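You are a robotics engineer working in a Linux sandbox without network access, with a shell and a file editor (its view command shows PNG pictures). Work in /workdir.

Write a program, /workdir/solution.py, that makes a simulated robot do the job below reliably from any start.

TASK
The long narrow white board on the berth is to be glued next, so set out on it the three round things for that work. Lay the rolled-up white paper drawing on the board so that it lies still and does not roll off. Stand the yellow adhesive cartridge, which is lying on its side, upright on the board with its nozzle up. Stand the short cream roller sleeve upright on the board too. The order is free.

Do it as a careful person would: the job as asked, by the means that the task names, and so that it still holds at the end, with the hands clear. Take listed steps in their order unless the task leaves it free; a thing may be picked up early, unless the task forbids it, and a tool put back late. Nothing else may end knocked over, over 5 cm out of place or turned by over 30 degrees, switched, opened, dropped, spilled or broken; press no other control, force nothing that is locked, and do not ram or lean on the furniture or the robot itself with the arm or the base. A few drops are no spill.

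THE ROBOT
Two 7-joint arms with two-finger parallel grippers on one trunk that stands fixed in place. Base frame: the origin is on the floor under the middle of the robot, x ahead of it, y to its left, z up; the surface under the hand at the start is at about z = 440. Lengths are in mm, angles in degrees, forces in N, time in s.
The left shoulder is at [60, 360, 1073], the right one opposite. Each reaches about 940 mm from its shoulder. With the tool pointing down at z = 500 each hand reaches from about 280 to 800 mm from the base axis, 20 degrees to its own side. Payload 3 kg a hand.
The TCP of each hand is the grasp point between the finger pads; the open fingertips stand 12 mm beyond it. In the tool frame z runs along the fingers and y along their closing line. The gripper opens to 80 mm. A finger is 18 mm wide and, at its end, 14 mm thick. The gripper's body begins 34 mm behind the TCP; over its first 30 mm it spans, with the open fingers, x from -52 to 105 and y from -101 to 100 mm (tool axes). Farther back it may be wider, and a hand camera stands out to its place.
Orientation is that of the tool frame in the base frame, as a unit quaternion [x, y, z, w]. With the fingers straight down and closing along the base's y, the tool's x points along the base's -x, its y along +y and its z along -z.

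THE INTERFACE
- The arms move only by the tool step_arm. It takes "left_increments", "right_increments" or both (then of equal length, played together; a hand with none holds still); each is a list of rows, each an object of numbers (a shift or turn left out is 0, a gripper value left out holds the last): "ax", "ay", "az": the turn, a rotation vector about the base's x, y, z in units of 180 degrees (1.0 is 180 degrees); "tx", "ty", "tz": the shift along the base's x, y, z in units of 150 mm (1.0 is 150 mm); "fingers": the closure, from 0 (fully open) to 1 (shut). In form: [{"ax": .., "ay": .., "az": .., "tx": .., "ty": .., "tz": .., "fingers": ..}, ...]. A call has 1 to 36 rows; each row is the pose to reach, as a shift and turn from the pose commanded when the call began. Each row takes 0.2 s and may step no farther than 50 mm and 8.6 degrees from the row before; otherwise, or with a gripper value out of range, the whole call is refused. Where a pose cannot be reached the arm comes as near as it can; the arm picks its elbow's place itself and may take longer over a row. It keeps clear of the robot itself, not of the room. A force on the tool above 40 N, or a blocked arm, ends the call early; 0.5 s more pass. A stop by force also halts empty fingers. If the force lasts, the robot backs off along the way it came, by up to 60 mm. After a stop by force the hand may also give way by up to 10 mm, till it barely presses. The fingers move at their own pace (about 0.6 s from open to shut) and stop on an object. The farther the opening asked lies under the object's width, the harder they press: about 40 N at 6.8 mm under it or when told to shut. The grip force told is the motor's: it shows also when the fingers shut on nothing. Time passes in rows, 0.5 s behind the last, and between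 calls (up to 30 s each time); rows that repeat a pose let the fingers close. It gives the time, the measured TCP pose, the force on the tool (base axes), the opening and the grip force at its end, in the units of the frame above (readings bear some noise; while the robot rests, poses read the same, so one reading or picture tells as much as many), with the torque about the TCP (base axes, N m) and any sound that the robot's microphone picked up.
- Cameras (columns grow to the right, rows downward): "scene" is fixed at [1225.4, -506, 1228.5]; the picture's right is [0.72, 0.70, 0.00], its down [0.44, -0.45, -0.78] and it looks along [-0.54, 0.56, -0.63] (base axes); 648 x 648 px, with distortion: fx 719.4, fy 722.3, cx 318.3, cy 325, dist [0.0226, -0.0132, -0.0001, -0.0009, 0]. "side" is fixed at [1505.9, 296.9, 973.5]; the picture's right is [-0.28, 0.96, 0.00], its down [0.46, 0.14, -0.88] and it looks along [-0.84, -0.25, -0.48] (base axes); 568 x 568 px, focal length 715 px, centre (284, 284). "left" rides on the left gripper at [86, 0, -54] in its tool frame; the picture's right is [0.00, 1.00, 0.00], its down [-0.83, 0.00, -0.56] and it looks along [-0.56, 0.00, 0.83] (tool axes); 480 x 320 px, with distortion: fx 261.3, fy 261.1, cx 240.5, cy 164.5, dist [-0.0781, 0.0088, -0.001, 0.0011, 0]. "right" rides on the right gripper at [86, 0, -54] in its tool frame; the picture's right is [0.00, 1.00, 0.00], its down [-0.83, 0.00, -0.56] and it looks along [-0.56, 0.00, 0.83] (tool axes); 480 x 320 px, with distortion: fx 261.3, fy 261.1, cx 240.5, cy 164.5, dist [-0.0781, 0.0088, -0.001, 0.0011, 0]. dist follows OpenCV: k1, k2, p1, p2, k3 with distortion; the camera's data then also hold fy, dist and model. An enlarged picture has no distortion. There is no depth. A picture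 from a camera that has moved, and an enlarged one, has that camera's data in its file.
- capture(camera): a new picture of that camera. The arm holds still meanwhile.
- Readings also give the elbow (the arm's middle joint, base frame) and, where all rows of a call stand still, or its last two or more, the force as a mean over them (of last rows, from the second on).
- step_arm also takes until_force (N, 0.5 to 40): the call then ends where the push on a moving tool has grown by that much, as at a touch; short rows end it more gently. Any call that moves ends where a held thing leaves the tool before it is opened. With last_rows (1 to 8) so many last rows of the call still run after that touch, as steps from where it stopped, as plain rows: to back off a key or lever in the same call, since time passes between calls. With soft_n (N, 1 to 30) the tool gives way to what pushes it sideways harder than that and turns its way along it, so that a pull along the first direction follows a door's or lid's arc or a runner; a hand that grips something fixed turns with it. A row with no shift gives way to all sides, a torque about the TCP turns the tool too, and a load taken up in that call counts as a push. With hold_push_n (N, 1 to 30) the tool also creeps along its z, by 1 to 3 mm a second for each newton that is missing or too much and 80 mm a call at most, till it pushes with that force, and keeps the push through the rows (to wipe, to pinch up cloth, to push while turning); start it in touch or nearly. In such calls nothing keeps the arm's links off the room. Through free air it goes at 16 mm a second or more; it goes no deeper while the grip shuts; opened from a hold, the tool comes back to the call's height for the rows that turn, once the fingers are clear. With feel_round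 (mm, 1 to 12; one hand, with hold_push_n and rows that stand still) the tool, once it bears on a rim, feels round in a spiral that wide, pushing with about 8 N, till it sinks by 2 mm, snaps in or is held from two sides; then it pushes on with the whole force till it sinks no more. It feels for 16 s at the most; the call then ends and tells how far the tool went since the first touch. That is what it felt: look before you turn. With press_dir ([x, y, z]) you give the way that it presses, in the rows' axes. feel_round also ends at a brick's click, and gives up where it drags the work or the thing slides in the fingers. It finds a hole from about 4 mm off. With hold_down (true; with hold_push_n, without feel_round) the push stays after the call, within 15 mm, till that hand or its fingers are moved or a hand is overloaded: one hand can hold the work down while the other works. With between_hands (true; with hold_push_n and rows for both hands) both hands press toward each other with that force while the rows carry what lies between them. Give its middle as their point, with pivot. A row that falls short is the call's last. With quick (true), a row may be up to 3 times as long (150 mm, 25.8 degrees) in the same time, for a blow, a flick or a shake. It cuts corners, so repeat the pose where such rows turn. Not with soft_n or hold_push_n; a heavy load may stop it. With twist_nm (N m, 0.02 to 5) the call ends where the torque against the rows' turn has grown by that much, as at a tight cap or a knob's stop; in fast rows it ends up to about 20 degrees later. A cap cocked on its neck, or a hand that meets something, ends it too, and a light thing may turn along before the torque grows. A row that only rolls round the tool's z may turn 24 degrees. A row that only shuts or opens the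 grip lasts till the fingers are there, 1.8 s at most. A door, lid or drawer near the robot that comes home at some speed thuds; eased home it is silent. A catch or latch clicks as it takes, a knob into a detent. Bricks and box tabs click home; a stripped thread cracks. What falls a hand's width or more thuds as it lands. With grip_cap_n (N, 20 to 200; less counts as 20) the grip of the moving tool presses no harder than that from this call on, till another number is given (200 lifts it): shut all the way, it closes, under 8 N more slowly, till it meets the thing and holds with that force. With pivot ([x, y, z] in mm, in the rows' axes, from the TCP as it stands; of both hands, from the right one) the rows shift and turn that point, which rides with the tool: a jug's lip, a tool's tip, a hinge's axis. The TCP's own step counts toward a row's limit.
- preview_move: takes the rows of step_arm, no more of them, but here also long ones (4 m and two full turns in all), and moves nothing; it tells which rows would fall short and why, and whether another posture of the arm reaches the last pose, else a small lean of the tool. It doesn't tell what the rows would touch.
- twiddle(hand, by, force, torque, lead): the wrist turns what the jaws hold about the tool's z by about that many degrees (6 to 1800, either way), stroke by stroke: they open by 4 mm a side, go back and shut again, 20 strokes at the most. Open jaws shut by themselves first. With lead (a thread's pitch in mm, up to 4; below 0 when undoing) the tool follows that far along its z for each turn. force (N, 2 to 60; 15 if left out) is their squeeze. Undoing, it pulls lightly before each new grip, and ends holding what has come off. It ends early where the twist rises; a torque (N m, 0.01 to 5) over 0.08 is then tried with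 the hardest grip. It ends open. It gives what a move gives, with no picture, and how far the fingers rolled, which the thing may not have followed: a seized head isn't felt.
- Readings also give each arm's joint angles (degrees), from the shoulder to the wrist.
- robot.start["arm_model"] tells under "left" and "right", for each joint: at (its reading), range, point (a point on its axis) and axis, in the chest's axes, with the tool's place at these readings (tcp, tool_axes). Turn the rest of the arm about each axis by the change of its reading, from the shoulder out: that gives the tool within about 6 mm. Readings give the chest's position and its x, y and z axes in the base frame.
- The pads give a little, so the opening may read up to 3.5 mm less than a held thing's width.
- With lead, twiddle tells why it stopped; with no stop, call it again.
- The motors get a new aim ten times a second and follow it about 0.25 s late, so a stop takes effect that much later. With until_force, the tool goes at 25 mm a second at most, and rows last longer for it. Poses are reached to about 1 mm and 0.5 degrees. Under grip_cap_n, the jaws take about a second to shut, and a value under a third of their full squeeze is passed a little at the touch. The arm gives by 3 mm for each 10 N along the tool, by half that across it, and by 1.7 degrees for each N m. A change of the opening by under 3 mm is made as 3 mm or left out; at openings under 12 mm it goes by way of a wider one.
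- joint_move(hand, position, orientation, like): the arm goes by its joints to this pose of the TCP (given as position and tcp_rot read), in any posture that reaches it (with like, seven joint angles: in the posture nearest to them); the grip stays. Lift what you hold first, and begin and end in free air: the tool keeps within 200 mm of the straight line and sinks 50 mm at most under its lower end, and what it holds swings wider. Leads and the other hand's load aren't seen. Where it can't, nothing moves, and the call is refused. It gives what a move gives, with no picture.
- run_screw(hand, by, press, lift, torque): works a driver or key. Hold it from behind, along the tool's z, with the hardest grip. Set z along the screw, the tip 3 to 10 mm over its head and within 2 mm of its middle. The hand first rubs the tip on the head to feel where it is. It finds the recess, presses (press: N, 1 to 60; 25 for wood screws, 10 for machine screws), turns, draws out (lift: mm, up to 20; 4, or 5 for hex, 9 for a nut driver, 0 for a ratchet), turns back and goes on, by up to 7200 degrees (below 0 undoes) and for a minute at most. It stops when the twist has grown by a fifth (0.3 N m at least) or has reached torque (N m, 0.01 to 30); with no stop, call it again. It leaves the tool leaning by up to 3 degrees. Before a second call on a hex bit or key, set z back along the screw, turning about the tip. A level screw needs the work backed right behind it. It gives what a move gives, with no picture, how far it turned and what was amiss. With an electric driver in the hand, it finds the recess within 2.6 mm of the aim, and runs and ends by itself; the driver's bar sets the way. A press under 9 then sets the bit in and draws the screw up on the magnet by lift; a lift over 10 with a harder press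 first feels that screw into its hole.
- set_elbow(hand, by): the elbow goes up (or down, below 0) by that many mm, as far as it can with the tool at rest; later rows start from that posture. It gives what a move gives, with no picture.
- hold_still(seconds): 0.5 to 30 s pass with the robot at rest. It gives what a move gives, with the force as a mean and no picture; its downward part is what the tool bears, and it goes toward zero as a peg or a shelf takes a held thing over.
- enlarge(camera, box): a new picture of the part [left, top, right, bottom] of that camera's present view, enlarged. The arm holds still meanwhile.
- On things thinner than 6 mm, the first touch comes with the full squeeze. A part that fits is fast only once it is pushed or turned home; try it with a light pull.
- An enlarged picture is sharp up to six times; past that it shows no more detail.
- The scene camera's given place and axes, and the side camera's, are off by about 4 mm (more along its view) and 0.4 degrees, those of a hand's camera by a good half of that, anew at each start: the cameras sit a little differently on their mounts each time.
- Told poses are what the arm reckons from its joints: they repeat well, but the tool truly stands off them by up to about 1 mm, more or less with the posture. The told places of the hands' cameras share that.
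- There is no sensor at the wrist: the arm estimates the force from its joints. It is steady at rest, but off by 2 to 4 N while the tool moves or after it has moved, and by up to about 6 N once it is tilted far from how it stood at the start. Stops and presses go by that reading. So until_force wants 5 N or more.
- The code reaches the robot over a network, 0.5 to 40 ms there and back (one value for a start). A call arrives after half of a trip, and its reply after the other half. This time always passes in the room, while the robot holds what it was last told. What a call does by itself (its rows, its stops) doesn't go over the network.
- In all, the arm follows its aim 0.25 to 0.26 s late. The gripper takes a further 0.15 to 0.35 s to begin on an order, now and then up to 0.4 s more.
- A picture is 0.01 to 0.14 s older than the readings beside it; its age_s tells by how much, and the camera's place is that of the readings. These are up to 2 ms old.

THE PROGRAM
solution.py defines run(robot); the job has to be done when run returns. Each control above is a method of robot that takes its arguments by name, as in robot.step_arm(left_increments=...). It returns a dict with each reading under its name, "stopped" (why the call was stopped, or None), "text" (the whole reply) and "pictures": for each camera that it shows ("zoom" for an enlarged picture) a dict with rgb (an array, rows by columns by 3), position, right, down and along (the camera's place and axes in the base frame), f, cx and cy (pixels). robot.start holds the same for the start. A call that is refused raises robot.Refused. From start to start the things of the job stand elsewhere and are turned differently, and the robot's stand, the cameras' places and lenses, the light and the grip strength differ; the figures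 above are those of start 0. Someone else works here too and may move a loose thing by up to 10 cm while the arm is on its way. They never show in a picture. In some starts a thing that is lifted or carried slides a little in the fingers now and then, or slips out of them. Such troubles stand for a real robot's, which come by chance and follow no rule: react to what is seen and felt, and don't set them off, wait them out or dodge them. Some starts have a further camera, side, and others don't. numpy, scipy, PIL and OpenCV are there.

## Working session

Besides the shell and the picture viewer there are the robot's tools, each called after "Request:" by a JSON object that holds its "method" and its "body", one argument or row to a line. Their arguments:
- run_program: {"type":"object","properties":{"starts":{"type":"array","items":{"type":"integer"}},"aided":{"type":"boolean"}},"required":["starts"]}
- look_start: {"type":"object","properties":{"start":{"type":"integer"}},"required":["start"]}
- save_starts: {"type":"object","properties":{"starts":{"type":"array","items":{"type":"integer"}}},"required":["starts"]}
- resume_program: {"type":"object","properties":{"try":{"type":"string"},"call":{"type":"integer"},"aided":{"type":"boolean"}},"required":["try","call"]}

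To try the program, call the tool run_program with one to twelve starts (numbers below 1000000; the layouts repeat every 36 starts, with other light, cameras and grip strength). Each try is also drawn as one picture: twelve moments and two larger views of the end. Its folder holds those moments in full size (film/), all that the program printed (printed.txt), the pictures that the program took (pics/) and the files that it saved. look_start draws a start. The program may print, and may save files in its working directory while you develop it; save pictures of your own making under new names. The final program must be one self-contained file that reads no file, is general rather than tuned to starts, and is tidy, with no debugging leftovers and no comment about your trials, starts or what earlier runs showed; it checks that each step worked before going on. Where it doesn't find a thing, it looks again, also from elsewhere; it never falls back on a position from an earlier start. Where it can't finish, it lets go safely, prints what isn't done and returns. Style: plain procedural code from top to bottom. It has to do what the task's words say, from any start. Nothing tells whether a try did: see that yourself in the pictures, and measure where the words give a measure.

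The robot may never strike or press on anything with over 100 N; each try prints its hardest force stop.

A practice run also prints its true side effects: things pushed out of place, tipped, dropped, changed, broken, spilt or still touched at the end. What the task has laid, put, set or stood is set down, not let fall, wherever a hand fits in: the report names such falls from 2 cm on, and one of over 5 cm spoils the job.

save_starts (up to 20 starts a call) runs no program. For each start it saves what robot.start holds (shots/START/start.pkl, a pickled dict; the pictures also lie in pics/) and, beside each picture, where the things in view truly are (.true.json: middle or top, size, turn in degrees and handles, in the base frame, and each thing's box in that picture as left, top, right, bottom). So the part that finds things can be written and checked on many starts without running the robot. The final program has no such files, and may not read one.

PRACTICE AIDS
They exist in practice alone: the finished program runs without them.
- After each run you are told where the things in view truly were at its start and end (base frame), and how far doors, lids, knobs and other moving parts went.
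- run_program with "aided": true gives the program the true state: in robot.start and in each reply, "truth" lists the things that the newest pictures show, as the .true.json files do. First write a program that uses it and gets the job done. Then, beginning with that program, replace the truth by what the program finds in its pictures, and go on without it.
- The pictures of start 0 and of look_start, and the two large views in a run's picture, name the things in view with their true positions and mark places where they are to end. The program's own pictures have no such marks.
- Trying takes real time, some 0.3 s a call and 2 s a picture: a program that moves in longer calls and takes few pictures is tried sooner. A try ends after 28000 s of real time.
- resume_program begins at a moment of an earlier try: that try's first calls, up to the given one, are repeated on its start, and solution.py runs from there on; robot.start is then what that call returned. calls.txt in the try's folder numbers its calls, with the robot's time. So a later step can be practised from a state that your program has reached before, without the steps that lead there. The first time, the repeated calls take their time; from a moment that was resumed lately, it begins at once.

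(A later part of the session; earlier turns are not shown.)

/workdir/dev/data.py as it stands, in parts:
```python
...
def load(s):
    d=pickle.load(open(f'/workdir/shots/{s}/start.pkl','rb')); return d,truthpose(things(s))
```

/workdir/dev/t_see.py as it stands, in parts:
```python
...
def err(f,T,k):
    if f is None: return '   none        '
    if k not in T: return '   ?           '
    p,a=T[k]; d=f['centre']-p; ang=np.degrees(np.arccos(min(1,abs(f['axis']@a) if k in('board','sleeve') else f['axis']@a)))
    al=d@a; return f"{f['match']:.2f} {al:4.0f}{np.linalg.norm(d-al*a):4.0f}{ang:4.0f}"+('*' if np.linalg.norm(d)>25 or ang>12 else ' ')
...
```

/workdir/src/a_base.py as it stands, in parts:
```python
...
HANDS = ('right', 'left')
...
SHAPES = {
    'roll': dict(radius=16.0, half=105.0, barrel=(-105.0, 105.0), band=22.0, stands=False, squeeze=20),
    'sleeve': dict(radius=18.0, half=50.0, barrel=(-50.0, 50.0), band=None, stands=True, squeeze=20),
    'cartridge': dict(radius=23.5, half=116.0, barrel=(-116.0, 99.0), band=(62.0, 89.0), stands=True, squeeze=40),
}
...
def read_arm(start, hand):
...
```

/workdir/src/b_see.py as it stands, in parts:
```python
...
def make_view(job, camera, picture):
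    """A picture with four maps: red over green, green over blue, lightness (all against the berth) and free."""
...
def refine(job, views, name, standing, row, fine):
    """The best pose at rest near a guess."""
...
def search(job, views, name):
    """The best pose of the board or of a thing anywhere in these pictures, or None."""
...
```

```bash
cd /workdir && ls -la . src dev runs && cat src/a_base.py
```

```text
.:
total 44
drwxr-xr-x  9 agent agent 4096 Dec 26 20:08 .
drwxr-xr-x 22 root  root  4096 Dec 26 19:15 ..
drwxr-xr-x  2 agent agent 4096 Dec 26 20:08 dev
drwxr-xr-x  2 agent agent 4096 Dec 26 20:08 out
drwxr-xr-x  2 agent agent 4096 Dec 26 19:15 pics
drwxr-xr-x  8 agent agent 4096 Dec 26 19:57 runs
drwxr-xr-x 40 agent agent 4096 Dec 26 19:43 shots
-rw-r--r--  1 agent agent 3077 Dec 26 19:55 solution.py
drwxr-xr-x  2 agent agent 4096 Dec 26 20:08 src
drwxr-xr-x  3 agent agent 4096 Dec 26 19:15 start0

dev:
total 32
drwxr-xr-x 2 agent agent 4096 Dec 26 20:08 .
drwxr-xr-x 9 agent agent 4096 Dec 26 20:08 ..
-rw-r--r-- 1 agent agent 1634 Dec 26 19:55 base_exp.py
-rw-r--r-- 1 agent agent  409 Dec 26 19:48 cam.py
-rw-r--r-- 1 agent agent  680 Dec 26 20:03 data.py
-rw-r--r-- 1 agent agent 1828 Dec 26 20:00 kin_test.py
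-rw-r--r-- 1 agent agent  851 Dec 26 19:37 summ.py
-rw-r--r-- 1 agent agent  973 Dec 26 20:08 t_see.py

runs:
total 32
drwxr-xr-x 8 agent agent 4096 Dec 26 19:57 .
drwxr-xr-x 9 agent agent 4096 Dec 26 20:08 ..
drwxr-xr-x 3 agent agent 4096 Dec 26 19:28 002_start1
drwxr-xr-x 4 agent agent 4096 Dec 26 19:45 005_start0
drwxr-xr-x 4 agent agent 4096 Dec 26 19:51 006_start17
drwxr-xr-x 4 agent agent 4096 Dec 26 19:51 006_start49
drwxr-xr-x 4 agent agent 4096 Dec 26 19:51 006_start9
drwxr-xr-x 4 agent agent 4096 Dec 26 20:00 007_start16

src:
total 32
drwxr-xr-x 2 agent agent  4096 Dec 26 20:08 .
drwxr-xr-x 9 agent agent  4096 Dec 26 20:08 ..
-rw-r--r-- 1 agent agent  6742 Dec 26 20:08 a_base.py
-rw-r--r-- 1 agent agent 16120 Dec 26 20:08 b_see.py
"""Set out the paper roll, the roller sleeve and the adhesive cartridge on the white board.

The board, the things and what is in the way are found by fitting their shapes to the
pictures. Each pick and place is planned with a model of the arms, and each thing is set
down by touch and looked at afterwards. Lengths are in mm, angles in radians unless named.
"""
import cv2
import numpy as np
from scipy import ndimage
from scipy.spatial.transform import Rotation

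HANDS = ('right', 'left')
UP = np.array([0.0, 0.0, 1.0])
BERTH_Z = 440.0
BOARD_LENGTH, BOARD_WIDTH, BOARD_THICKNESS = 840.0, 105.0, 22.0
BOARD_Z = BERTH_Z + 2 * BOARD_THICKNESS          # the board lies on a second one

# The things as cylinders, in the order of work: the lowest first, the tallest last.
# The cartridge's axis points to its nozzle, the roll's to the side of its rubber band.
SHAPES = {
    'roll': dict(radius=16.0, half=105.0, barrel=(-105.0, 105.0), band=22.0, stands=False, squeeze=20),
    'sleeve': dict(radius=18.0, half=50.0, barrel=(-50.0, 50.0), band=None, stands=True, squeeze=20),
    'cartridge': dict(radius=23.5, half=116.0, barrel=(-116.0, 99.0), band=(62.0, 89.0), stands=True, squeeze=40),
}


# ---------------------------------------------------------------- small helpers

def unit(v):
    return v / np.maximum(np.linalg.norm(v, axis=-1, keepdims=True), 1e-9)


def dot(a, b):
    return np.sum(a * b, axis=-1)


def ramp(x, zero, one):
    return np.clip((x - zero) / (one - zero), 0.0, 1.0)


def lack(value, wanted):
    """Squared share by which a value stays under the wanted one."""
    return np.maximum(0.0, 1.0 - value / wanted) ** 2


def direction(yaw, pitch=0.0):
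    yaw, pitch = np.broadcast_arrays(yaw, pitch)
    return np.stack([np.cos(yaw) * np.cos(pitch), np.sin(yaw) * np.cos(pitch), np.sin(pitch)], axis=-1)


def turn(vector):
    return Rotation.from_rotvec(vector).as_matrix()


def turn_between(start, end):
    return Rotation.from_matrix(end @ np.swapaxes(start, -1, -2)).as_rotvec()


def tool_frame(yaw_deg, lean_deg):
    """The tool pointing down, leaned toward its camera's side and then turned about the vertical."""
    return Rotation.from_euler('ZY', [yaw_deg, lean_deg], degrees=True).as_matrix() @ np.diag([-1.0, 1.0, -1.0])


def minimise(cost, guess, spread, rounds=8, count=120):
    """Cross-entropy search; cost takes many parameter rows at once."""
    random = np.random.default_rng(0)
    best = mean = np.array(guess, float)
    spread = np.array(spread, float)
    for _ in range(rounds):
        trials = np.vstack([best, mean, mean + spread * random.standard_normal((count, len(mean)))])
        values = cost(trials)
        elite = trials[np.argsort(values)[:count // 8]]
        best, mean, spread = elite[0], elite.mean(axis=0), 0.3 * spread + 0.8 * elite.std(axis=0)
    return best, values.min()


# ---------------------------------------------------------------- model of the arms

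# Balls (x, y, z, radius in the tool frame) that cover the gripper, its camera and the flange.
PALM_BALLS = np.array(
    [(x, y, -46, 12) for x in (-15, 15) for y in (-90, -60, -30, 0, 30, 60, 90)]
    + [(0, y, -75, 32) for y in (-70, -25, 25, 70)]
    + [(-36, 0, -52, 17), (86, 0, -54, 20), (55, 0, -82, 12), (-5, -50, -122, 35), (-5, 50, -122, 35),
       (0, 0, -128, 48), (0, 0, -170, 48), (0, 0, -215, 52)], float)


def finger_balls(opening):
    return np.array([(x, side * (opening / 2 + y), z, radius) for side in (-1, 1)
                     for x, y, z, radius in ((-3, 7, 5, 7), (3, 7, 5, 7), (0, 10, -11, 10), (0, 13, -26, 13))], float)


def read_arm(start, hand):
    model = start['arm_model'][hand]
    origin, axes = np.array(start['chest position']), np.array(start['chest axes'])
    return dict(hand=hand, at=np.radians(model['at']), range=np.radians(model['range']),
                point=origin + np.array(model['point']) @ axes, axis=unit(np.array(model['axis']) @ axes),
                tcp=origin + np.array(model['tcp']) @ axes,
                tool=Rotation.from_matrix((np.array(model['tool_axes']) @ axes).T).as_matrix())


def forward(arm, joints):
    """Tool places, tool frames, joint points and joint axes for rows of joint angles."""
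    frame, shift = np.eye(3)[None], np.zeros((len(joints), 3))
    points, axes = np.empty((2, len(joints), 7, 3))
    for i in range(7):
        points[:, i], axes[:, i] = frame @ arm['point'][i] + shift, frame @ arm['axis'][i]
        cross = np.cross(np.eye(3), arm['axis'][i])
        angle = (joints[:, i] - arm['at'][i])[:, None, None]
        frame = frame @ (np.eye(3) + np.sin(angle) * cross + (1 - np.cos(angle)) * (cross @ cross))
        shift = points[:, i] - frame @ arm['point'][i]
    return frame @ arm['tcp'] + shift, frame @ arm['tool'], points, axes


def joint_step(arm, joints, place, frame, wish=0.0):
    """The least joint motion toward the poses, as the robot makes it, plus what it can of a wished one."""
    tcp, tool, points, axes = forward(arm, joints)
    slopes = np.concatenate([np.cross(axes, tcp[:, None] - points) / 300, axes], axis=2)
    error = np.concatenate([(place - tcp) / 300, turn_between(tool, frame)], axis=1)
    size = np.linalg.norm(error, axis=1, keepdims=True)
    wish = wish + np.zeros_like(joints)
    rest = error / np.maximum(1.0, size / 0.4) - np.einsum('nji,nj->ni', slopes, wish)
    square = np.swapaxes(slopes, 1, 2) @ slopes + (1e-4 + 0.05 * size[:, :, None] ** 2) * np.eye(6)
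    return joints + wish + (slopes @ np.linalg.solve(square, rest[:, :, None]))[:, :, 0], 300 * size[:, 0]


def arm_balls(arm, joints):
    """Balls that cover wrist and forearm, for rows of joint angles."""
    _, _, points, axes = forward(arm, joints)
    elbow, wrist = points[:, 3], points[:, 5]
    centres = [wrist + 30 * axes[:, 5], wrist - 30 * axes[:, 5]]
    centres += [wrist + share * (elbow - wrist) for share in (0.2, 0.4, 0.6, 0.8, 1.0)]
    return np.stack(centres, axis=1), np.array([58.0, 58.0, 72.0, 66.0, 66.0, 66.0, 75.0])


def place_balls(balls, place, frame):
    return place[..., None, :] + balls[:, :3] @ np.swapaxes(frame, -1, -2)


def pose_of(job, hand):
    reading = job['reading']
    return np.array(reading[hand + '_position']), Rotation.from_quat(reading[hand + '_tcp_rot']).as_matrix()


def joints_of(job, hand):
    return np.radians(job['reading'][hand + '_joint angles'])


def opening_of(job, hand):
    return job['reading'][hand + '_gripper_width']


def whole_arm_balls(job, hand):
    balls = np.vstack([PALM_BALLS, finger_balls(opening_of(job, hand))])
    centres, radii = arm_balls(job['arms'][hand], joints_of(job, hand)[None])
    return np.vstack([place_balls(balls, *pose_of(job, hand)), centres[0]]), np.r_[balls[:, 3], radii]
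```

```bash
cd /workdir && cat src/b_see.py && cat dev/t_see.py dev/data.py dev/summ.py dev/base_exp.py dev/cam.py
```

```text
# ---------------------------------------------------------------- pictures

def project(view, points):
    """Pixels of points; those behind or far beside the camera fall outside the picture."""
    axes = np.array([view['right'], view['down'], view['along']], np.float32)
    local = (points - view['position']).astype(np.float32) @ axes.T
    depth = np.maximum(local[..., 2], 1e-3)
    x, y = np.clip(local[..., 0] / depth, -9, 9), np.clip(local[..., 1] / depth, -9, 9)
    r = np.minimum(x * x + y * y, 2.0)
    k1, k2, p1, p2, k3 = (float(k) for k in view['dist'])
    gain = 1 + r * (k1 + r * (k2 + r * k3))
    return np.stack([view['f'] * (x * gain + 2 * p1 * x * y + p2 * (r + 2 * x * x)) + view['cx'],
                     view['fy'] * (y * gain + 2 * p2 * x * y + p1 * (r + 2 * y * y)) + view['cy']],
                    axis=-1).astype(np.float32)


def cast(view, pixels, height):
    """Where the rays through pixels meet a level plane (very far off if they miss it)."""
    matrix = np.array([[view['f'], 0, view['cx']], [0, view['fy'], view['cy']], [0, 0, 1]])
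    flat = cv2.undistortPoints(np.array(pixels, float).reshape(-1, 1, 2), matrix, view['dist'])[:, 0]
    rays = view['along'] + flat[:, :1] * view['right'] + flat[:, 1:] * view['down']
    return view['position'] + rays * ((height - view['position'][2]) / np.minimum(rays[:, 2:], -1e-3))


def sample(view, points, image=None):
    """Values of a picture's maps at points, with the channels first."""
    image = view['maps'] if image is None else image
    pixels = project(view, points).reshape(-1, 2)
    padded = np.vstack([pixels, np.zeros((-len(pixels) % 1024, 2), np.float32)]).reshape(-1, 1024, 2)
    values = cv2.remap(image, padded, None, cv2.INTER_LINEAR).reshape(padded.size // 2, -1)[:len(pixels)]
    return np.ascontiguousarray(values.T).reshape(-1, *points.shape[:-1])


def pixel_size(view, point):
    return max(dot(point - view['position'], view['along']), 40.0) / view['f']


def blank_balls(view, mask, centres, radii):
    for centre, radius, pixel in zip(centres, radii, project(view, centres)):
        depth = dot(centre - view['position'], view['along'])
        if depth > radius and np.linalg.norm(centre - view['position']) < 2 * depth:
            cv2.circle(mask, (int(pixel[0]), int(pixel[1])), int(1.15 * radius * view['f'] / depth) + 2, 0, -1)


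def robot_free(job, view):
    """1 where the picture is not covered by the robot."""
    free = np.ones(view['rgb'].shape[:2], np.uint8)
    for hand in HANDS:
        if hand != view['camera']:
            blank_balls(view, free, *whole_arm_balls(job, hand))
            continue
        place, frame = pose_of(job, hand)
        for side in (-1, 1):
            corners = np.array([(x, side * (opening_of(job, hand) / 2 + y), z) for x in (-13, 14) for y, z in
                                ((-3, 14), (19, 14), (-3, -12), (30, -22), (3, -36), (36, -36))])
            cv2.fillConvexPoly(free, cv2.convexHull(project(view, place + corners @ frame.T).astype(np.int32)), 0)
    return free


def make_view(job, camera, picture):
    """A picture with four maps: red over green, green over blue, lightness (all against the berth) and free."""
    view = {key: np.array(picture[key], float) for key in ('position', 'right', 'down', 'along')}
    view.update(camera=camera, rgb=picture['rgb'], f=float(picture['f']), fy=float(picture.get('fy', picture['f'])),
                cx=float(picture['cx']), cy=float(picture['cy']), slack=4.0 if camera in HANDS else 9.0,
                dist=np.zeros(5) if picture.get('dist') is None else np.array(picture['dist'], float))
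    rgb = view['rgb'].astype(np.float32)
    soft = np.log(cv2.GaussianBlur(rgb, (0, 0), 0.9) + 6)
    light = np.log(cv2.GaussianBlur(rgb.mean(axis=2), (0, 0), 0.6) + 6)
    maps = np.dstack([soft[..., 0] - soft[..., 1], soft[..., 1] - soft[..., 2], light, robot_free(job, view)])
    plain = (np.abs(maps[..., :2]).max(axis=2) < 0.2) & (light > np.log(80)) & (maps[..., 3] > 0)
    burnt = ramp(rgb.min(axis=2), 240, 254)
    neutral = np.median(maps[plain & (burnt == 0)], axis=0) if (plain & (burnt == 0)).sum() > 500 else [0, 0, 5.1]
    maps[..., :2] -= (1 - burnt[..., None]) * neutral[:2]
    maps[..., 2] -= neutral[2]
    view['maps'] = maps.astype(np.float32)
    return view


def is_yellow(s):
    return ramp(s[1], 0.3, 0.6) * ramp(s[1] - s[0], 0.1, 0.35)


def is_red(s):
    return ramp(s[0], 0.3, 0.55) * ramp(s[0] - s[1], -0.1, 0.15)


def is_cream(s):
    return ramp(s[1], 0.05, 0.13) * ramp(s[1] - s[0], 0.02, 0.08) * ramp(s[1], 0.45, 0.33) * ramp(s[2], -1.8, -1.3)


def is_white(s):
    return ramp(np.hypot(s[0] + 0.02, s[1] + 0.01), 0.13, 0.05) * ramp(s[2], -1.5, -0.9)


def is_brown(s):
    return ramp(s[0], 0.06, 0.15) * ramp(s[1], 0.01, 0.08) * ramp(s[0], 0.5, 0.35) * ramp(s[1], 0.45, 0.3)


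def contrast(inner, outer):
    step = np.sqrt(((inner[0] + inner[1] - outer[0] - outer[1]) / 0.1) ** 2 + ((inner[2] - outer[2]) / 0.12) ** 2)
    return step ** 2 / (1 + step ** 2)


# ---------------------------------------------------------------- how well a shape fits the pictures

def across_edge(view, points, tangents, centres, reach):
    """Samples just inside and just outside a convex outline."""
    out = unit(np.cross(tangents, points - view['position']))
    out *= np.sign(dot(out, points - centres[:, None]))[..., None] * reach
    inner, outer = sample(view, points - out), sample(view, points + out)
    return inner, outer, inner[3] * outer[3]


def cylinder_clues(view, name, centres, axes, reach):
    """For many poses of a thing: a list of (share, agreement from 0 to 1, seen from 0 to 1)."""
    shape = SHAPES[name]
    radius, (low, high) = shape['radius'], shape['barrel']
    height = dot(view['position'] - centres, axes)[:, None]
    beside = view['position'] - centres - height * axes
    facing, axis = unit(beside)[:, None], axes[:, None]
    sideways = np.cross(axis, facing)
    graze = np.arccos(np.minimum(radius / np.linalg.norm(beside, axis=1, keepdims=True), 0.99))

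    def radial(angle):
        return np.cos(angle)[..., None] * facing + np.sin(angle)[..., None] * sideways

    def skin(along, angle):
        along, angle = np.broadcast_arrays(along, angle)
        return centres[:, None] + along[..., None] * axis + radius * radial(angle)

    stations = np.linspace(low + 6, high - 6, 12)
    sides = across_edge(view, skin(np.tile(stations, 2), graze * np.repeat([-1, 1], 12)), axis, centres, reach)
    fan, ends_at = np.tile(np.linspace(-0.75, 0.75, 5), 2), np.repeat([low, high], 5)
    faces_us = (height - ends_at) * np.sign(ends_at) > 0
    angles = np.where(faces_us, np.pi + fan * (np.pi - graze), fan * graze)
    ends = across_edge(view, skin(ends_at, angles), radial(angles + np.pi / 2), centres, reach)
    body = sample(view, skin(np.repeat(stations[::2], 3), graze * np.tile([-0.5, 0.0, 0.5], 6)))
    around = graze * np.array([-0.55, -0.2, 0.2, 0.55])

    if name == 'sleeve':
        return [(share, is_cream(inner) * (1 - is_cream(outer)), seen) for share, (inner, outer, seen)
                in ((0.45, sides), (0.3, ends))] + [(0.25, is_cream(body), body[3])]
    if name == 'cartridge':
        clues = [(share, np.maximum(is_yellow(inner), is_red(inner)) * (1 - is_yellow(outer)), seen)
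                 for share, (inner, outer, seen) in ((0.45, sides), (0.1, ends))]
        clues.append((0.2, np.maximum(is_yellow(body), is_red(body)), body[3]))
        for share, edge, way in ((0.2, shape['band'][0], 1), (0.05, shape['band'][1], -1)):
            red, yellow = (sample(view, skin(edge + way * step, around)) for step in (reach, -min(reach, 6)))
            clues.append((share, is_red(red) * is_yellow(yellow), red[3] * yellow[3]))
        return clues
    clues = [(0.45, is_white(sides[0]) * contrast(*sides[:2]), sides[2]), (0.15, contrast(*ends[:2]), ends[2]),
             (0.1, is_white(body), body[3])]
    shifts = np.r_[-reach - 7, reach + 7, np.arange(-(reach // 3), reach // 3 + 1) * 3]
    band = np.stack([sample(view, skin(shape['band'] + shift, around)) for shift in shifts], axis=1)
    warmth = band[0] + band[1]
    stripe = ramp(warmth[2:].max(axis=0) - warmth[:2].max(axis=0), 0.03, 0.22)
    return clues + [(0.3, stripe * is_white(band[:, 0]) * is_white(band[:, 1]), band[3].min(axis=0))]


def board_clues(view, centres, axes, reach):
    """The same for poses of the board: a white top with edges all round and brown sawn sides."""
    along, across = axes[:, None], np.cross(UP, axes)[:, None]
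    clues = []
    for share, tangent, normal, length, width, count in ((0.33, along, across, BOARD_LENGTH, BOARD_WIDTH, 20),
                                                         (0.07, across, along, BOARD_WIDTH, BOARD_LENGTH, 4)):
        stations = ((np.arange(count) + 0.5) / count - 0.5)[:, None] * length
        for out in (normal, -normal):
            edge = centres[:, None] + stations * tangent + out * width / 2
            inner, outer, seen = across_edge(view, edge, tangent, centres, reach)
            shows = ramp(dot(unit(view['position'] - edge), out), 0.05, 0.2)
            side = sample(view, edge - UP * BOARD_THICKNESS / 2)
            agreement = contrast(inner, outer) * (1 - shows * (1 - 0.5 * is_brown(side) - 0.5 * is_brown(outer)))
            clues.append((share, is_white(inner) * agreement, seen))
    top = sample(view, centres[:, None] + np.linspace(-0.45, 0.45, 15)[:, None] * BOARD_LENGTH * along)
    return clues + [(0.2, is_white(top) * ramp(top[2], -0.9, -0.1), top[3])]


def match(views, name, centres, axes, fine=False):
    """Agreement of poses with the pictures, from 0 to 1; it is drawn down where little is seen."""
    total, weight = np.zeros((2, len(centres)))
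    for view in views:
        size = pixel_size(view, centres.mean(axis=0))
        reach = max(1.3 * size, 1.5) if fine else view['slack']
        clues = (board_clues(view, centres, axes, reach) if name == 'board'
                 else cylinder_clues(view, name, centres, axes, reach))
        trust = 1.0 if view['camera'] in HANDS else 0.6
        for share, agreement, seen in clues:
            total += trust * share * (agreement * seen).mean(axis=1)
            weight += trust * share * seen.mean(axis=1)
    return total / np.maximum(weight + 0.03, 0.45)


# ---------------------------------------------------------------- finding the board and the things

def in_workspace(points):
    return (points[:, 0] > 0) & (np.hypot(points[:, 0], points[:, 1]) < 1150)


def on_board(board, points):
    """Points along and across the board, from its middle."""
    offset = points - board['centre']
    return dot(offset, board['axis']), dot(offset, np.cross(UP, board['axis']))


def support_height(board, points):
    along, across = on_board(board, points)
    return np.where((np.abs(along) < BOARD_LENGTH / 2) & (np.abs(across) < BOARD_WIDTH / 2), BOARD_Z, BERTH_Z)


def poses_from(job, name, standing, rows):
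    """Poses at rest for rows of x, y, yaw and pitch."""
    centres = np.c_[rows[:, :2], np.full(len(rows), BOARD_Z)]
    if name == 'board':
        return centres, direction(rows[:, 2])
    shape = SHAPES[name]
    if standing:
        centres[:, 2] = support_height(job['board'], centres) + shape['half']
        return centres, np.tile(UP, (len(rows), 1))
    axes = direction(rows[:, 2], rows[:, 3])
    offsets = np.linspace(*shape['barrel'], 15)[:, None] * axes[:, None]
    ground = support_height(job['board'], centres[:, None] + offsets)
    centres[:, 2] = (ground - offsets[..., 2]).max(axis=1) + shape['radius'] * np.cos(rows[:, 3])
    return centres, axes


def refine(job, views, name, standing, row, fine):
    """The best pose at rest near a guess."""
    def cost(rows):
        slant = 0.25 * np.abs(rows[:, 3]) if name == 'roll' else 0.6 * np.abs(rows[:, 3])
        return slant - match(views, name, *poses_from(job, name, standing, rows), fine)

    spread = np.array([12, 12, 0.02, 0] if name == 'board' else [8, 8, 0, 0] if standing else [8, 8, 0.1, 0.06])
    row, _ = minimise(cost, row, spread * (0.35 if fine else 1.0), rounds=8 if fine else 6, count=100)
    centres, axes = poses_from(job, name, standing, row[None])
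    return dict(name=name, standing=standing, row=row, centre=centres[0], axis=axes[0],
                match=match(views, name, centres, axes)[0])


def board_guesses(view):
    """Rows for the board beside each long border between white and brown."""
    maps = np.moveaxis(view['maps'], 2, 0)
    brown = (is_brown(maps) > 0.5).astype(np.uint8)
    border = (cv2.dilate(brown, np.ones((3, 3))) > brown) & (maps[3] > 0) & (maps[2] > -0.8)
    lines = cv2.HoughLinesP(border.astype(np.uint8), 1, np.pi / 360, 35, minLineLength=60, maxLineGap=12)
    rows = []
    for line in [] if lines is None else lines[:40]:
        ends = cast(view, line.reshape(2, 2), BOARD_Z)
        if in_workspace(ends).any():
            axis = unit(ends[1] - ends[0])
            away = np.cross(UP, axis) * np.sign(dot(np.cross(UP, axis), ends[0] - view['position']))
            rows += [np.r_[(ends.mean(axis=0) + away * BOARD_WIDTH / 2 + axis * slide)[:2],
                           np.arctan2(axis[1], axis[0]), 0.0] for slide in range(-360, 361, 40)]
    return [(False, row) for row in rows]


def thing_guesses(view, name):
    """Rows for a thing, lying and standing, at each patch of its colour (the roll: of its rubber band)."""
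    maps, shape = np.moveaxis(view['maps'], 2, 0), SHAPES[name]
    middle = cast(view, [view['cx'], view['cy']], BERTH_Z)[0]
    size = min(pixel_size(view, middle), 2.5)
    if name == 'roll':
        warmth, box = maps[0] + maps[1], np.ones((int(14 / size) | 1,) * 2)
        around = cv2.morphologyEx(warmth, cv2.MORPH_OPEN, box)
        mask = (warmth - around > 0.1) & (np.abs(around + 0.04) < 0.1) & (maps[2] > -1.4) & (maps[0] > 0.04)
        limits = (25, 700)
    else:
        colour = is_yellow(maps) if name == 'cartridge' else is_cream(maps)
        mask = cv2.morphologyEx((colour > 0.5).astype(np.uint8), cv2.MORPH_OPEN, np.ones((int(8 / size) | 1,) * 2)) > 0
        limits = (600, 40000) if name == 'cartridge' else (200, 12000)
    _, _, stats, middles = cv2.connectedComponentsWithStats((mask & (maps[3] > 0)).astype(np.uint8))
    guesses = []
    for index in 1 + np.argsort(-stats[1:, 4])[:40]:
        for ground in (BERTH_Z, BOARD_Z):
            spot = cast(view, middles[index], ground + shape['radius'] * (1.7 if name == 'roll' else 1.0))
            if not (in_workspace(spot)[0] and limits[0] < stats[index, 4] * pixel_size(view, spot[0]) ** 2 < limits[1]):
                continue
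            slides = dict(roll=[-22], sleeve=[0], cartridge=[-20, 25, 65])[name]
            guesses += [(False, np.r_[(spot[0] + slide * direction(yaw))[:2], yaw, 0.0])
                        for yaw in np.radians(np.arange(0, 360, 10)) for slide in slides]
            if shape['stands']:
                guesses += [(True, np.r_[cast(view, middles[index], ground + share * shape['half'])[0, :2], 0.0, 0.0])
                            for share in (0.5, 0.75, 1.0, 1.25, 1.5)]
    return guesses


def search(job, views, name):
    """The best pose of the board or of a thing anywhere in these pictures, or None."""
    guesses = [guess for view in views
               for guess in (board_guesses(view) if name == 'board' else thing_guesses(view, name))]
    found = []
    for standing in (False, True):
        rows = np.array([row for stands, row in guesses if stands == standing]).reshape(-1, 4)
        if len(rows):
            values = match(views, name, *poses_from(job, name, standing, rows))
            for _ in range(2 if standing else 4):
                best = rows[np.argmax(values)]
                if values.max() > 0.2:
                    found.append(refine(job, views, name, standing, best, False))
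                alike = (np.linalg.norm(rows[:, :2] - best[:2], axis=1) < 30) & (np.cos(rows[:, 2] - best[2]) > 0.9)
                values[alike] = -1
    return max(found, key=lambda pose: pose['match'], default=None)


import sys,time; sys.path.insert(0,'/workdir/dev')
from data import *
exec(open('/workdir/src/a_base.py').read()+open('/workdir/src/b_see.py').read())
def err(f,T,k):
    if f is None: return '   none        '
    if k not in T: return '   ?           '
    p,a=T[k]; d=f['centre']-p; ang=np.degrees(np.arccos(min(1,abs(f['axis']@a) if k in('board','sleeve') else f['axis']@a)))
    al=d@a; return f"{f['match']:.2f} {al:4.0f}{np.linalg.norm(d-al*a):4.0f}{ang:4.0f}"+('*' if np.linalg.norm(d)>25 or ang>12 else ' ')
if __name__=='__main__':
  for s in S[int(sys.argv[1])::int(sys.argv[2])]:
    d,T=load(s); job=dict(reading=d,arms={h:read_arm(d,h) for h in HANDS}); t0=time.time()
    V=[make_view(job,c,p) for c,p in d['pictures'].items() if c in sys.argv[3].split(',')]
    b=search(job,V,'board'); job['board']=dict(centre=T['board'][0],axis=T['board'][1])
    print(f'{s:2d}',err(b,T,'board'),*['| '+err(search(job,V,k),T,k) for k in SHAPES],f'{time.time()-t0:.1f}s')
import sys; sys.path.insert(0,'/workdir/dev')
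from summ import *
from cam import project
def truthpose(T):
    o={}
    for t in T:
        n=t['name']; 
        if 'yaw' not in t: continue
        c=np.array(t['centre']); a=np.radians(t['yaw'])
        if 'sleeve' in n: o['sleeve']=(c,np.array([0,0,1.]))
        if 'rolled' in n: o['roll']=(c,np.array([np.cos(a),np.sin(a),0]))
        if 'cartridge' in n: o['cartridge']=(c,np.array([np.sin(a),-np.cos(a),0]))
        if 'board' in n and c[2]>465: o['board']=(c+[0,0,11],np.array([-np.sin(a),np.cos(a),0]))
    return o
def load(s):
    d=pickle.load(open(f'/workdir/shots/{s}/start.pkl','rb')); return d,truthpose(things(s))
import pickle,json,glob,os,numpy as np,cv2
S=sorted(int(os.path.basename(p)) for p in glob.glob('shots/*'))
def things(s):
    T=[]
    for f in sorted(glob.glob(f'shots/{s}/pics/*.true.json')):
        for t in json.load(open(f))['things']:
            t.pop('box',None)
            if t not in T: T.append(t)
    return T
if __name__=='__main__':
  for s in S:
    d=pickle.load(open(f'shots/{s}/start.pkl','rb'))
    print(s,list(d['pictures']),d['left_position'],d['right_position'],d['chest position'],d['pictures']['scene']['position'])
    for t in sorted(things(s),key=lambda t:t['name']):
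        if any(k in t['name'] for k in('sleeve','board','drawing','cartridge','crate')): print('   ',t['name'][:14],t['centre'],t.get('size'),t.get('yaw'),t.get('tilt'),t.get('foot_top_z'))
        if 'cord' in t['name']: print('    cord',t['corners'])
import numpy as np, pickle
from scipy.spatial.transform import Rotation as Rot
DOWN=np.diag([-1.,1,-1])
def tool(yaw,tilt,roll=0): return (Rot.from_euler('z',yaw,degrees=True)*Rot.from_euler('y',tilt,degrees=True)*Rot.from_euler('z',roll,degrees=True)).as_matrix()@DOWN
class X:
    def __init__(s,robot): s.robot=robot; s.r=robot.start; s.log=[]
    def pose(s,h): return np.array(s.r[h+'_position']),Rot.from_quat(s.r[h+'_tcp_rot']).as_matrix()
    def rows(s,h,p,R,step=40,ang=8,**k):
        p0,R0=s.pose(h); w=Rot.from_matrix(R@R0.T).as_rotvec(degrees=True); d=np.array(p)-p0
        n=min(36,int(max(np.linalg.norm(d)/step,np.linalg.norm(w)/ang))+1)
        return [dict(zip(('tx','ty','tz','ax','ay','az'),np.r_[d/150,w/180]*(i+1)/n),**k) for i in range(n)]
    def go(s,h,p,R,step=40,ang=8,fingers=None,say=True,**k):
        rows=s.rows(h,p,R,step,ang,**({} if fingers is None else dict(fingers=fingers)))
        q0=s.r[h+'_joint angles']; P0=s.pose(h)
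        s.r=s.robot.step_arm(**{h+'_increments':rows},**k)
        s.log.append((h,q0,P0,(np.array(p),R),s.r[h+'_joint angles'],s.pose(h)))
        if say: s.say(h)
    def say(s,h):
        r=s.r; print(r['t'],h,r[h+'_position'],r[h+'_joint angles'],'F',r[h+'_contact_force'],'w',r[h+'_gripper_width'],r[h+'_grip_force'],r['stopped'] or '',[(k,v) for k,v in r.items() if 'sound' in k or 'heard' in k])
    def grip(s,h,w,n=1,**k):
        s.r=s.robot.step_arm(**{h+'_increments':[dict(fingers=1-w/80)]*n},**k); s.say(h)
    def truth(s,k,cam='scene'):
        T=s.robot.capture(camera=cam)['truth']; t=[t for t in T if k in t['name']]
        return t[0] if t else None
import numpy as np, cv2, pickle
def project(cam,P):
    d=np.asarray(P,float)-cam['position']
    z=d@cam['along']; x=d@cam['right']/z; y=d@cam['down']/z
    if cam.get('dist') is not None:
        k1,k2,p1,p2,k3=cam['dist']; r=x*x+y*y; g=1+r*(k1+r*(k2+r*k3))
        x,y=x*g+2*p1*x*y+p2*(r+2*x*x), y*g+p1*(r+2*y*y)+2*p2*x*y
    return np.stack([cam['f']*x+cam['cx'],cam.get('fy',cam['f'])*y+cam['cy']],-1),z
```

View /workdir/start0/pics/000_scene.png

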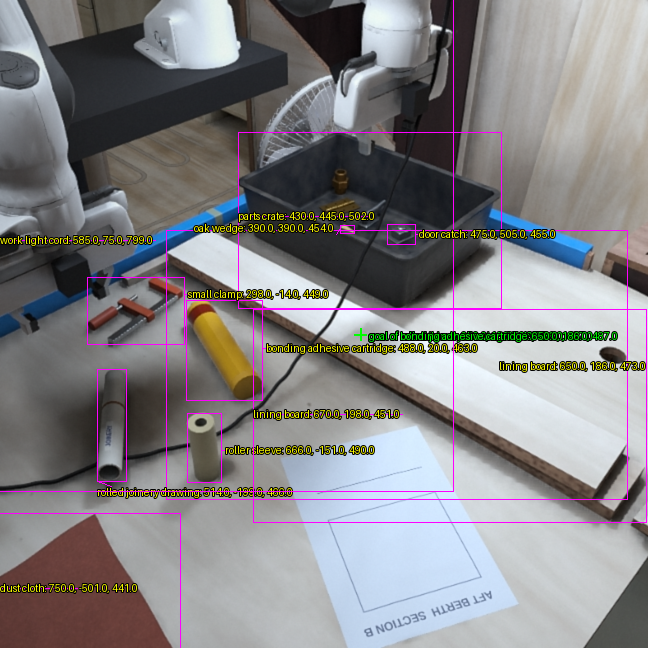

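```bash
cd /workdir && cat > dev/t_caps.py <<'EOF'
import sys,time; sys.path.insert(0,'/workdir/dev')
from t_see import *
for s in (9,17,49):
    C=pickle.load(open(f'runs/006_start{s}/caps.pkl','rb'))
    d,T=load(s)
    print(s,[(c['tag'],c['cam'],c['state'][(c['cam'] if c['cam'] in HANDS else 'right')+'_position']) for c in C])
    ims=[]
    for c in C:
        if c['cam'] in HANDS:
            job=dict(reading=c['state'],arms={h:read_arm(d,h) for h in HANDS})
            v=make_view(job,c['cam'],c['pic']); im=v['rgb'].copy()
            cs,_=cv2.findContours((v['maps'][...,3]<0.5).astype(np.uint8),cv2.RETR_LIST,cv2.CHAIN_APPROX_NONE)
            cv2.drawContours(im,cs,-1,(255,0,255),1); cv2.putText(im,c['tag'],(5,20),0,0.6,(255,0,0),2)
            ims.append(im)
    while len(ims)%3: ims.append(ims[0]*0)
    cv2.imwrite(f'out/caps{s}.png',np.vstack([np.hstack(ims[i:i+3]) for i in range(0,len(ims),3)])[...,::-1])
EOF
python3 dev/t_caps.py
```

```text
9 [('L0', 'left', [379.1, 299.9, 800.0]), ('L1', 'left', [381.0, 300.2, 830.4]), ('R0', 'right', [419.5, -399.8, 800.7]), ('S', 'scene', [419.5, -399.8, 800.7]), ('D', 'side', [419.5, -399.8, 800.7]), ('R1', 'right', [419.9, -99.8, 800.0]), ('R2', 'right', [619.7, -150.9, 799.7]), ('rolled', 'right', [350.1, -337.6, 605.8]), ('cartridge', 'right', [538.0, -30.6, 613.1]), ('sleeve', 'right', [735.4, -236.8, 680.3])]
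17 [('L0', 'left', [379.6, 300.7, 800.3]), ('L1', 'left', [379.8, 299.6, 829.7]), ('R0', 'right', [419.7, -400.4, 800.2]), ('S', 'scene', [419.7, -400.4, 800.2]), ('D', 'side', [419.7, -400.4, 800.2]), ('R1', 'right', [420.5, -99.4, 799.3]), ('R2', 'right', [619.3, -150.6, 800.3]), ('rolled', 'right', [508.9, -142.9, 613.3]), ('cartridge', 'right', [488.3, 19.5, 613.0]), ('sleeve', 'right', [677.4, 58.7, 679.8])]
49 [('L0', 'left', [380.5, 300.6, 800.1]), ('L1', 'left', [380.3, 299.8, 830.0]), ('R0', 'right', [470.9, -271.9, 780.8]), ('S', 'scene', [470.9, -271.9, 780.8]), ('D', 'side', [470.9, -271.9, 780.8]), ('R1', 'right', [419.5, -98.8, 800.0]), ('R2', 'right', [620.3, -150.6, 799.5]), ('rolled', 'right', [467.0, 27.2, 606.3])]
```

View /workdir/out/caps9.png

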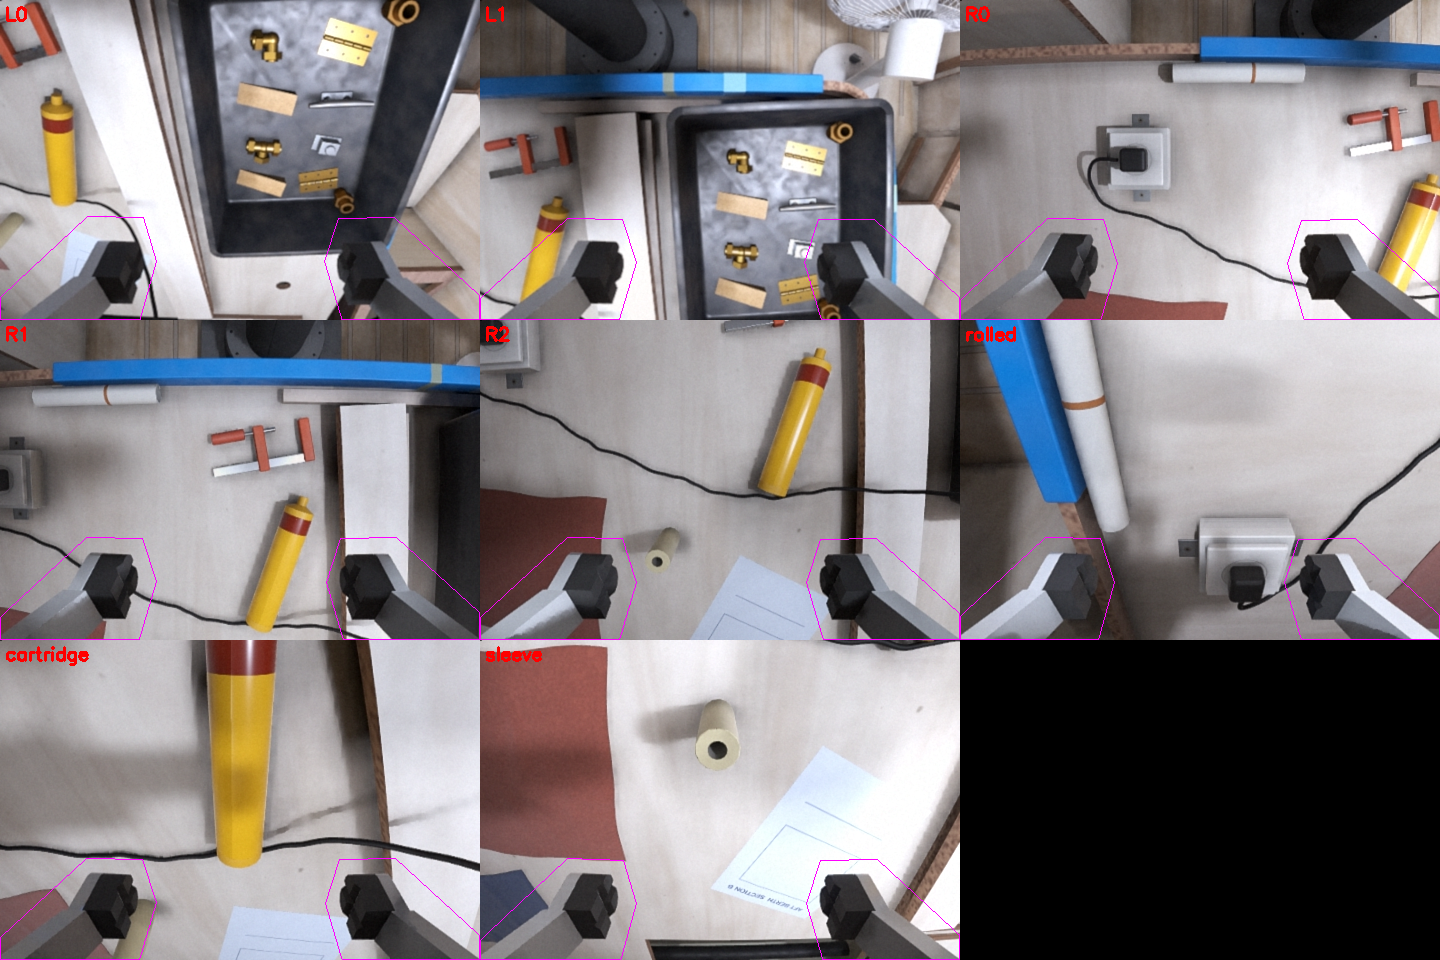

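```bash
cd /workdir && cat > dev/t_caps2.py <<'EOF'
import sys,time; sys.path.insert(0,'/workdir/dev')
from t_see import *
for s in (9,17,49):
    C=pickle.load(open(f'runs/006_start{s}/caps.pkl','rb'))
    d,T=load(s)
    V={}
    for c in C:
        job=dict(reading=c['state'],arms={h:read_arm(d,h) for h in HANDS})
        V[c['tag']]=make_view(job,c['cam'],c['pic'])
    job['board']=dict(centre=T['board'][0],axis=T['board'][1])
    for tags in ('S','S L0','S R1 R2','R1 R2','S L0 R1 R2','S L0 L1 R1 R2 D'):
        W=[V[t] for t in tags.split()]; t0=time.time()
        out=[]
        for k in ['board']+list(SHAPES):
            f=search(job,W,k); g=f and refine(job,W,k,f['standing'],f['row'],True)
            out.append('| '+err(g,T,k))
        print(f'{s:2d} {tags:16s}',*out,f'{time.time()-t0:.1f}s')
    for tag,k in (('rolled','roll'),('cartridge','cartridge'),('sleeve','sleeve')):
        if tag in V:
            f=search(job,[V[tag]],k); g=f and refine(job,[V[tag]],k,f['standing'],f['row'],True)
            print('   ',tag,err(f,T,k),err(g,T,k), g and np.round(g['centre']-T[k][0],1))
EOF
python3 dev/t_caps2.py
```

```text
 9 S                | 0.82  -11   7   0  | 0.84    1  11   2  | 0.93    0  12   0  | 0.90   18   2   1  0.8s
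 9 S L0             | 0.74  -10   1   0  | 0.84    1  11   2  | 0.85    0   5   0  | 0.80   -1   3   1  1.6s
 9 S R1 R2          | 0.86   -9   2   0  | 0.81   -1   5   3  | 0.75    0   5   0  | 0.87    0   4   1  1.4s
 9 R1 R2            | 0.89   -5   2   0  | 0.81   -3   4   2  | 0.71    0   5   0  | 0.92    0   4   1  0.8s
 9 S L0 R1 R2       | 0.80   -9   1   0  | 0.81   -1   5   3  | 0.80    0   6   0  | 0.87    0   4   1  2.1s
 9 S L0 L1 R1 R2 D  | 0.76   -9   1   0  | 0.80   -0   5   3  | 0.82    0   6   0  | 0.79    1   3   1  3.0s
    rolled 0.91    5   1   1  0.90    5   1   2  [0.6 4.9 0.4]
    cartridge 0.95    2   5   3  0.94    1   2   1  [-1.7 -1.   0.5]
    sleeve 0.72    0   4   0  0.63    0   4   0  [ 2.7 -2.6  0. ]
17 S                | 0.78   -4  13   0  | 0.77  -25  16   3* | 0.82  -32  52  90* | 0.78   -2  20   0  0.5s
17 S L0             | 0.58   -4  14   0  | 0.69  -25  14   6* | 0.84    0   8   0  | 0.71   -5   5   0  1.1s
17 S R1 R2          | 0.59   -2   0   0  | 0.72   -0   3   3  | 0.78  -32 441  90* | 0.70   -2   1   1  1.3s
17 R1 R2            | 0.84  -20   0   0  | 0.76   -0   2   5  | 0.73    0   2   0  | 0.84   -2   1   1  0.9s
17 S L0 R1 R2       | 0.61   -1   1   0  | 0.75   -1   4   6  | 0.68    0   2   0  | 0.71   -2   4   2  1.8s
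17 S L0 L1 R1 R2 D  | 0.61   -1   2   0  | 0.75    0   3   6  | 0.71    0   2   0  | 0.70   -2   5   2  3.3s
    rolled 0.84   -2   7   2  0.78    2   8   0  [ 1.8  1.6 -8. ]
    cartridge 0.94   -1   2   1  0.89   -3   1   1  [ 2.7 -0.7  0.5]
    sleeve 0.69    0   1   0  0.56    0  10   0  [ 9.7 -0.5  0. ]
49 S                | 0.58  134   3   0* | 0.82   -6   4   1  | 0.75    0 367   0* | 0.92   -2   6   0  0.7s
49 S L0             | 0.64  150   2   0* | 0.79    2   0   1  | 0.75    0 367   0* | 0.88   -0   6   3  1.2s
49 S R1 R2          | 0.58  134   3   0* | 0.79   -4   5   2  | 0.75    0 367   0* | 0.89   -1   5   1  1.6s
49 R1 R2            | 0.60 -448 565  86* | 0.76   -3   4   0  |    none         |    none         0.5s
49 S L0 R1 R2       | 0.64  150   2   0* | 0.71   -3   5   1  | 0.75    0 367   0* | 0.86   -0   6   3  2.0s
49 S L0 L1 R1 R2 D  | 0.68  138   2   0* | 0.67   -4   5   1  | 0.63    0   3   0  | 0.79   -1   4   2  3.1s
    rolled 0.86   43   5 179* 0.74   43   4 179* [-29.1  32.2   1.7]
```

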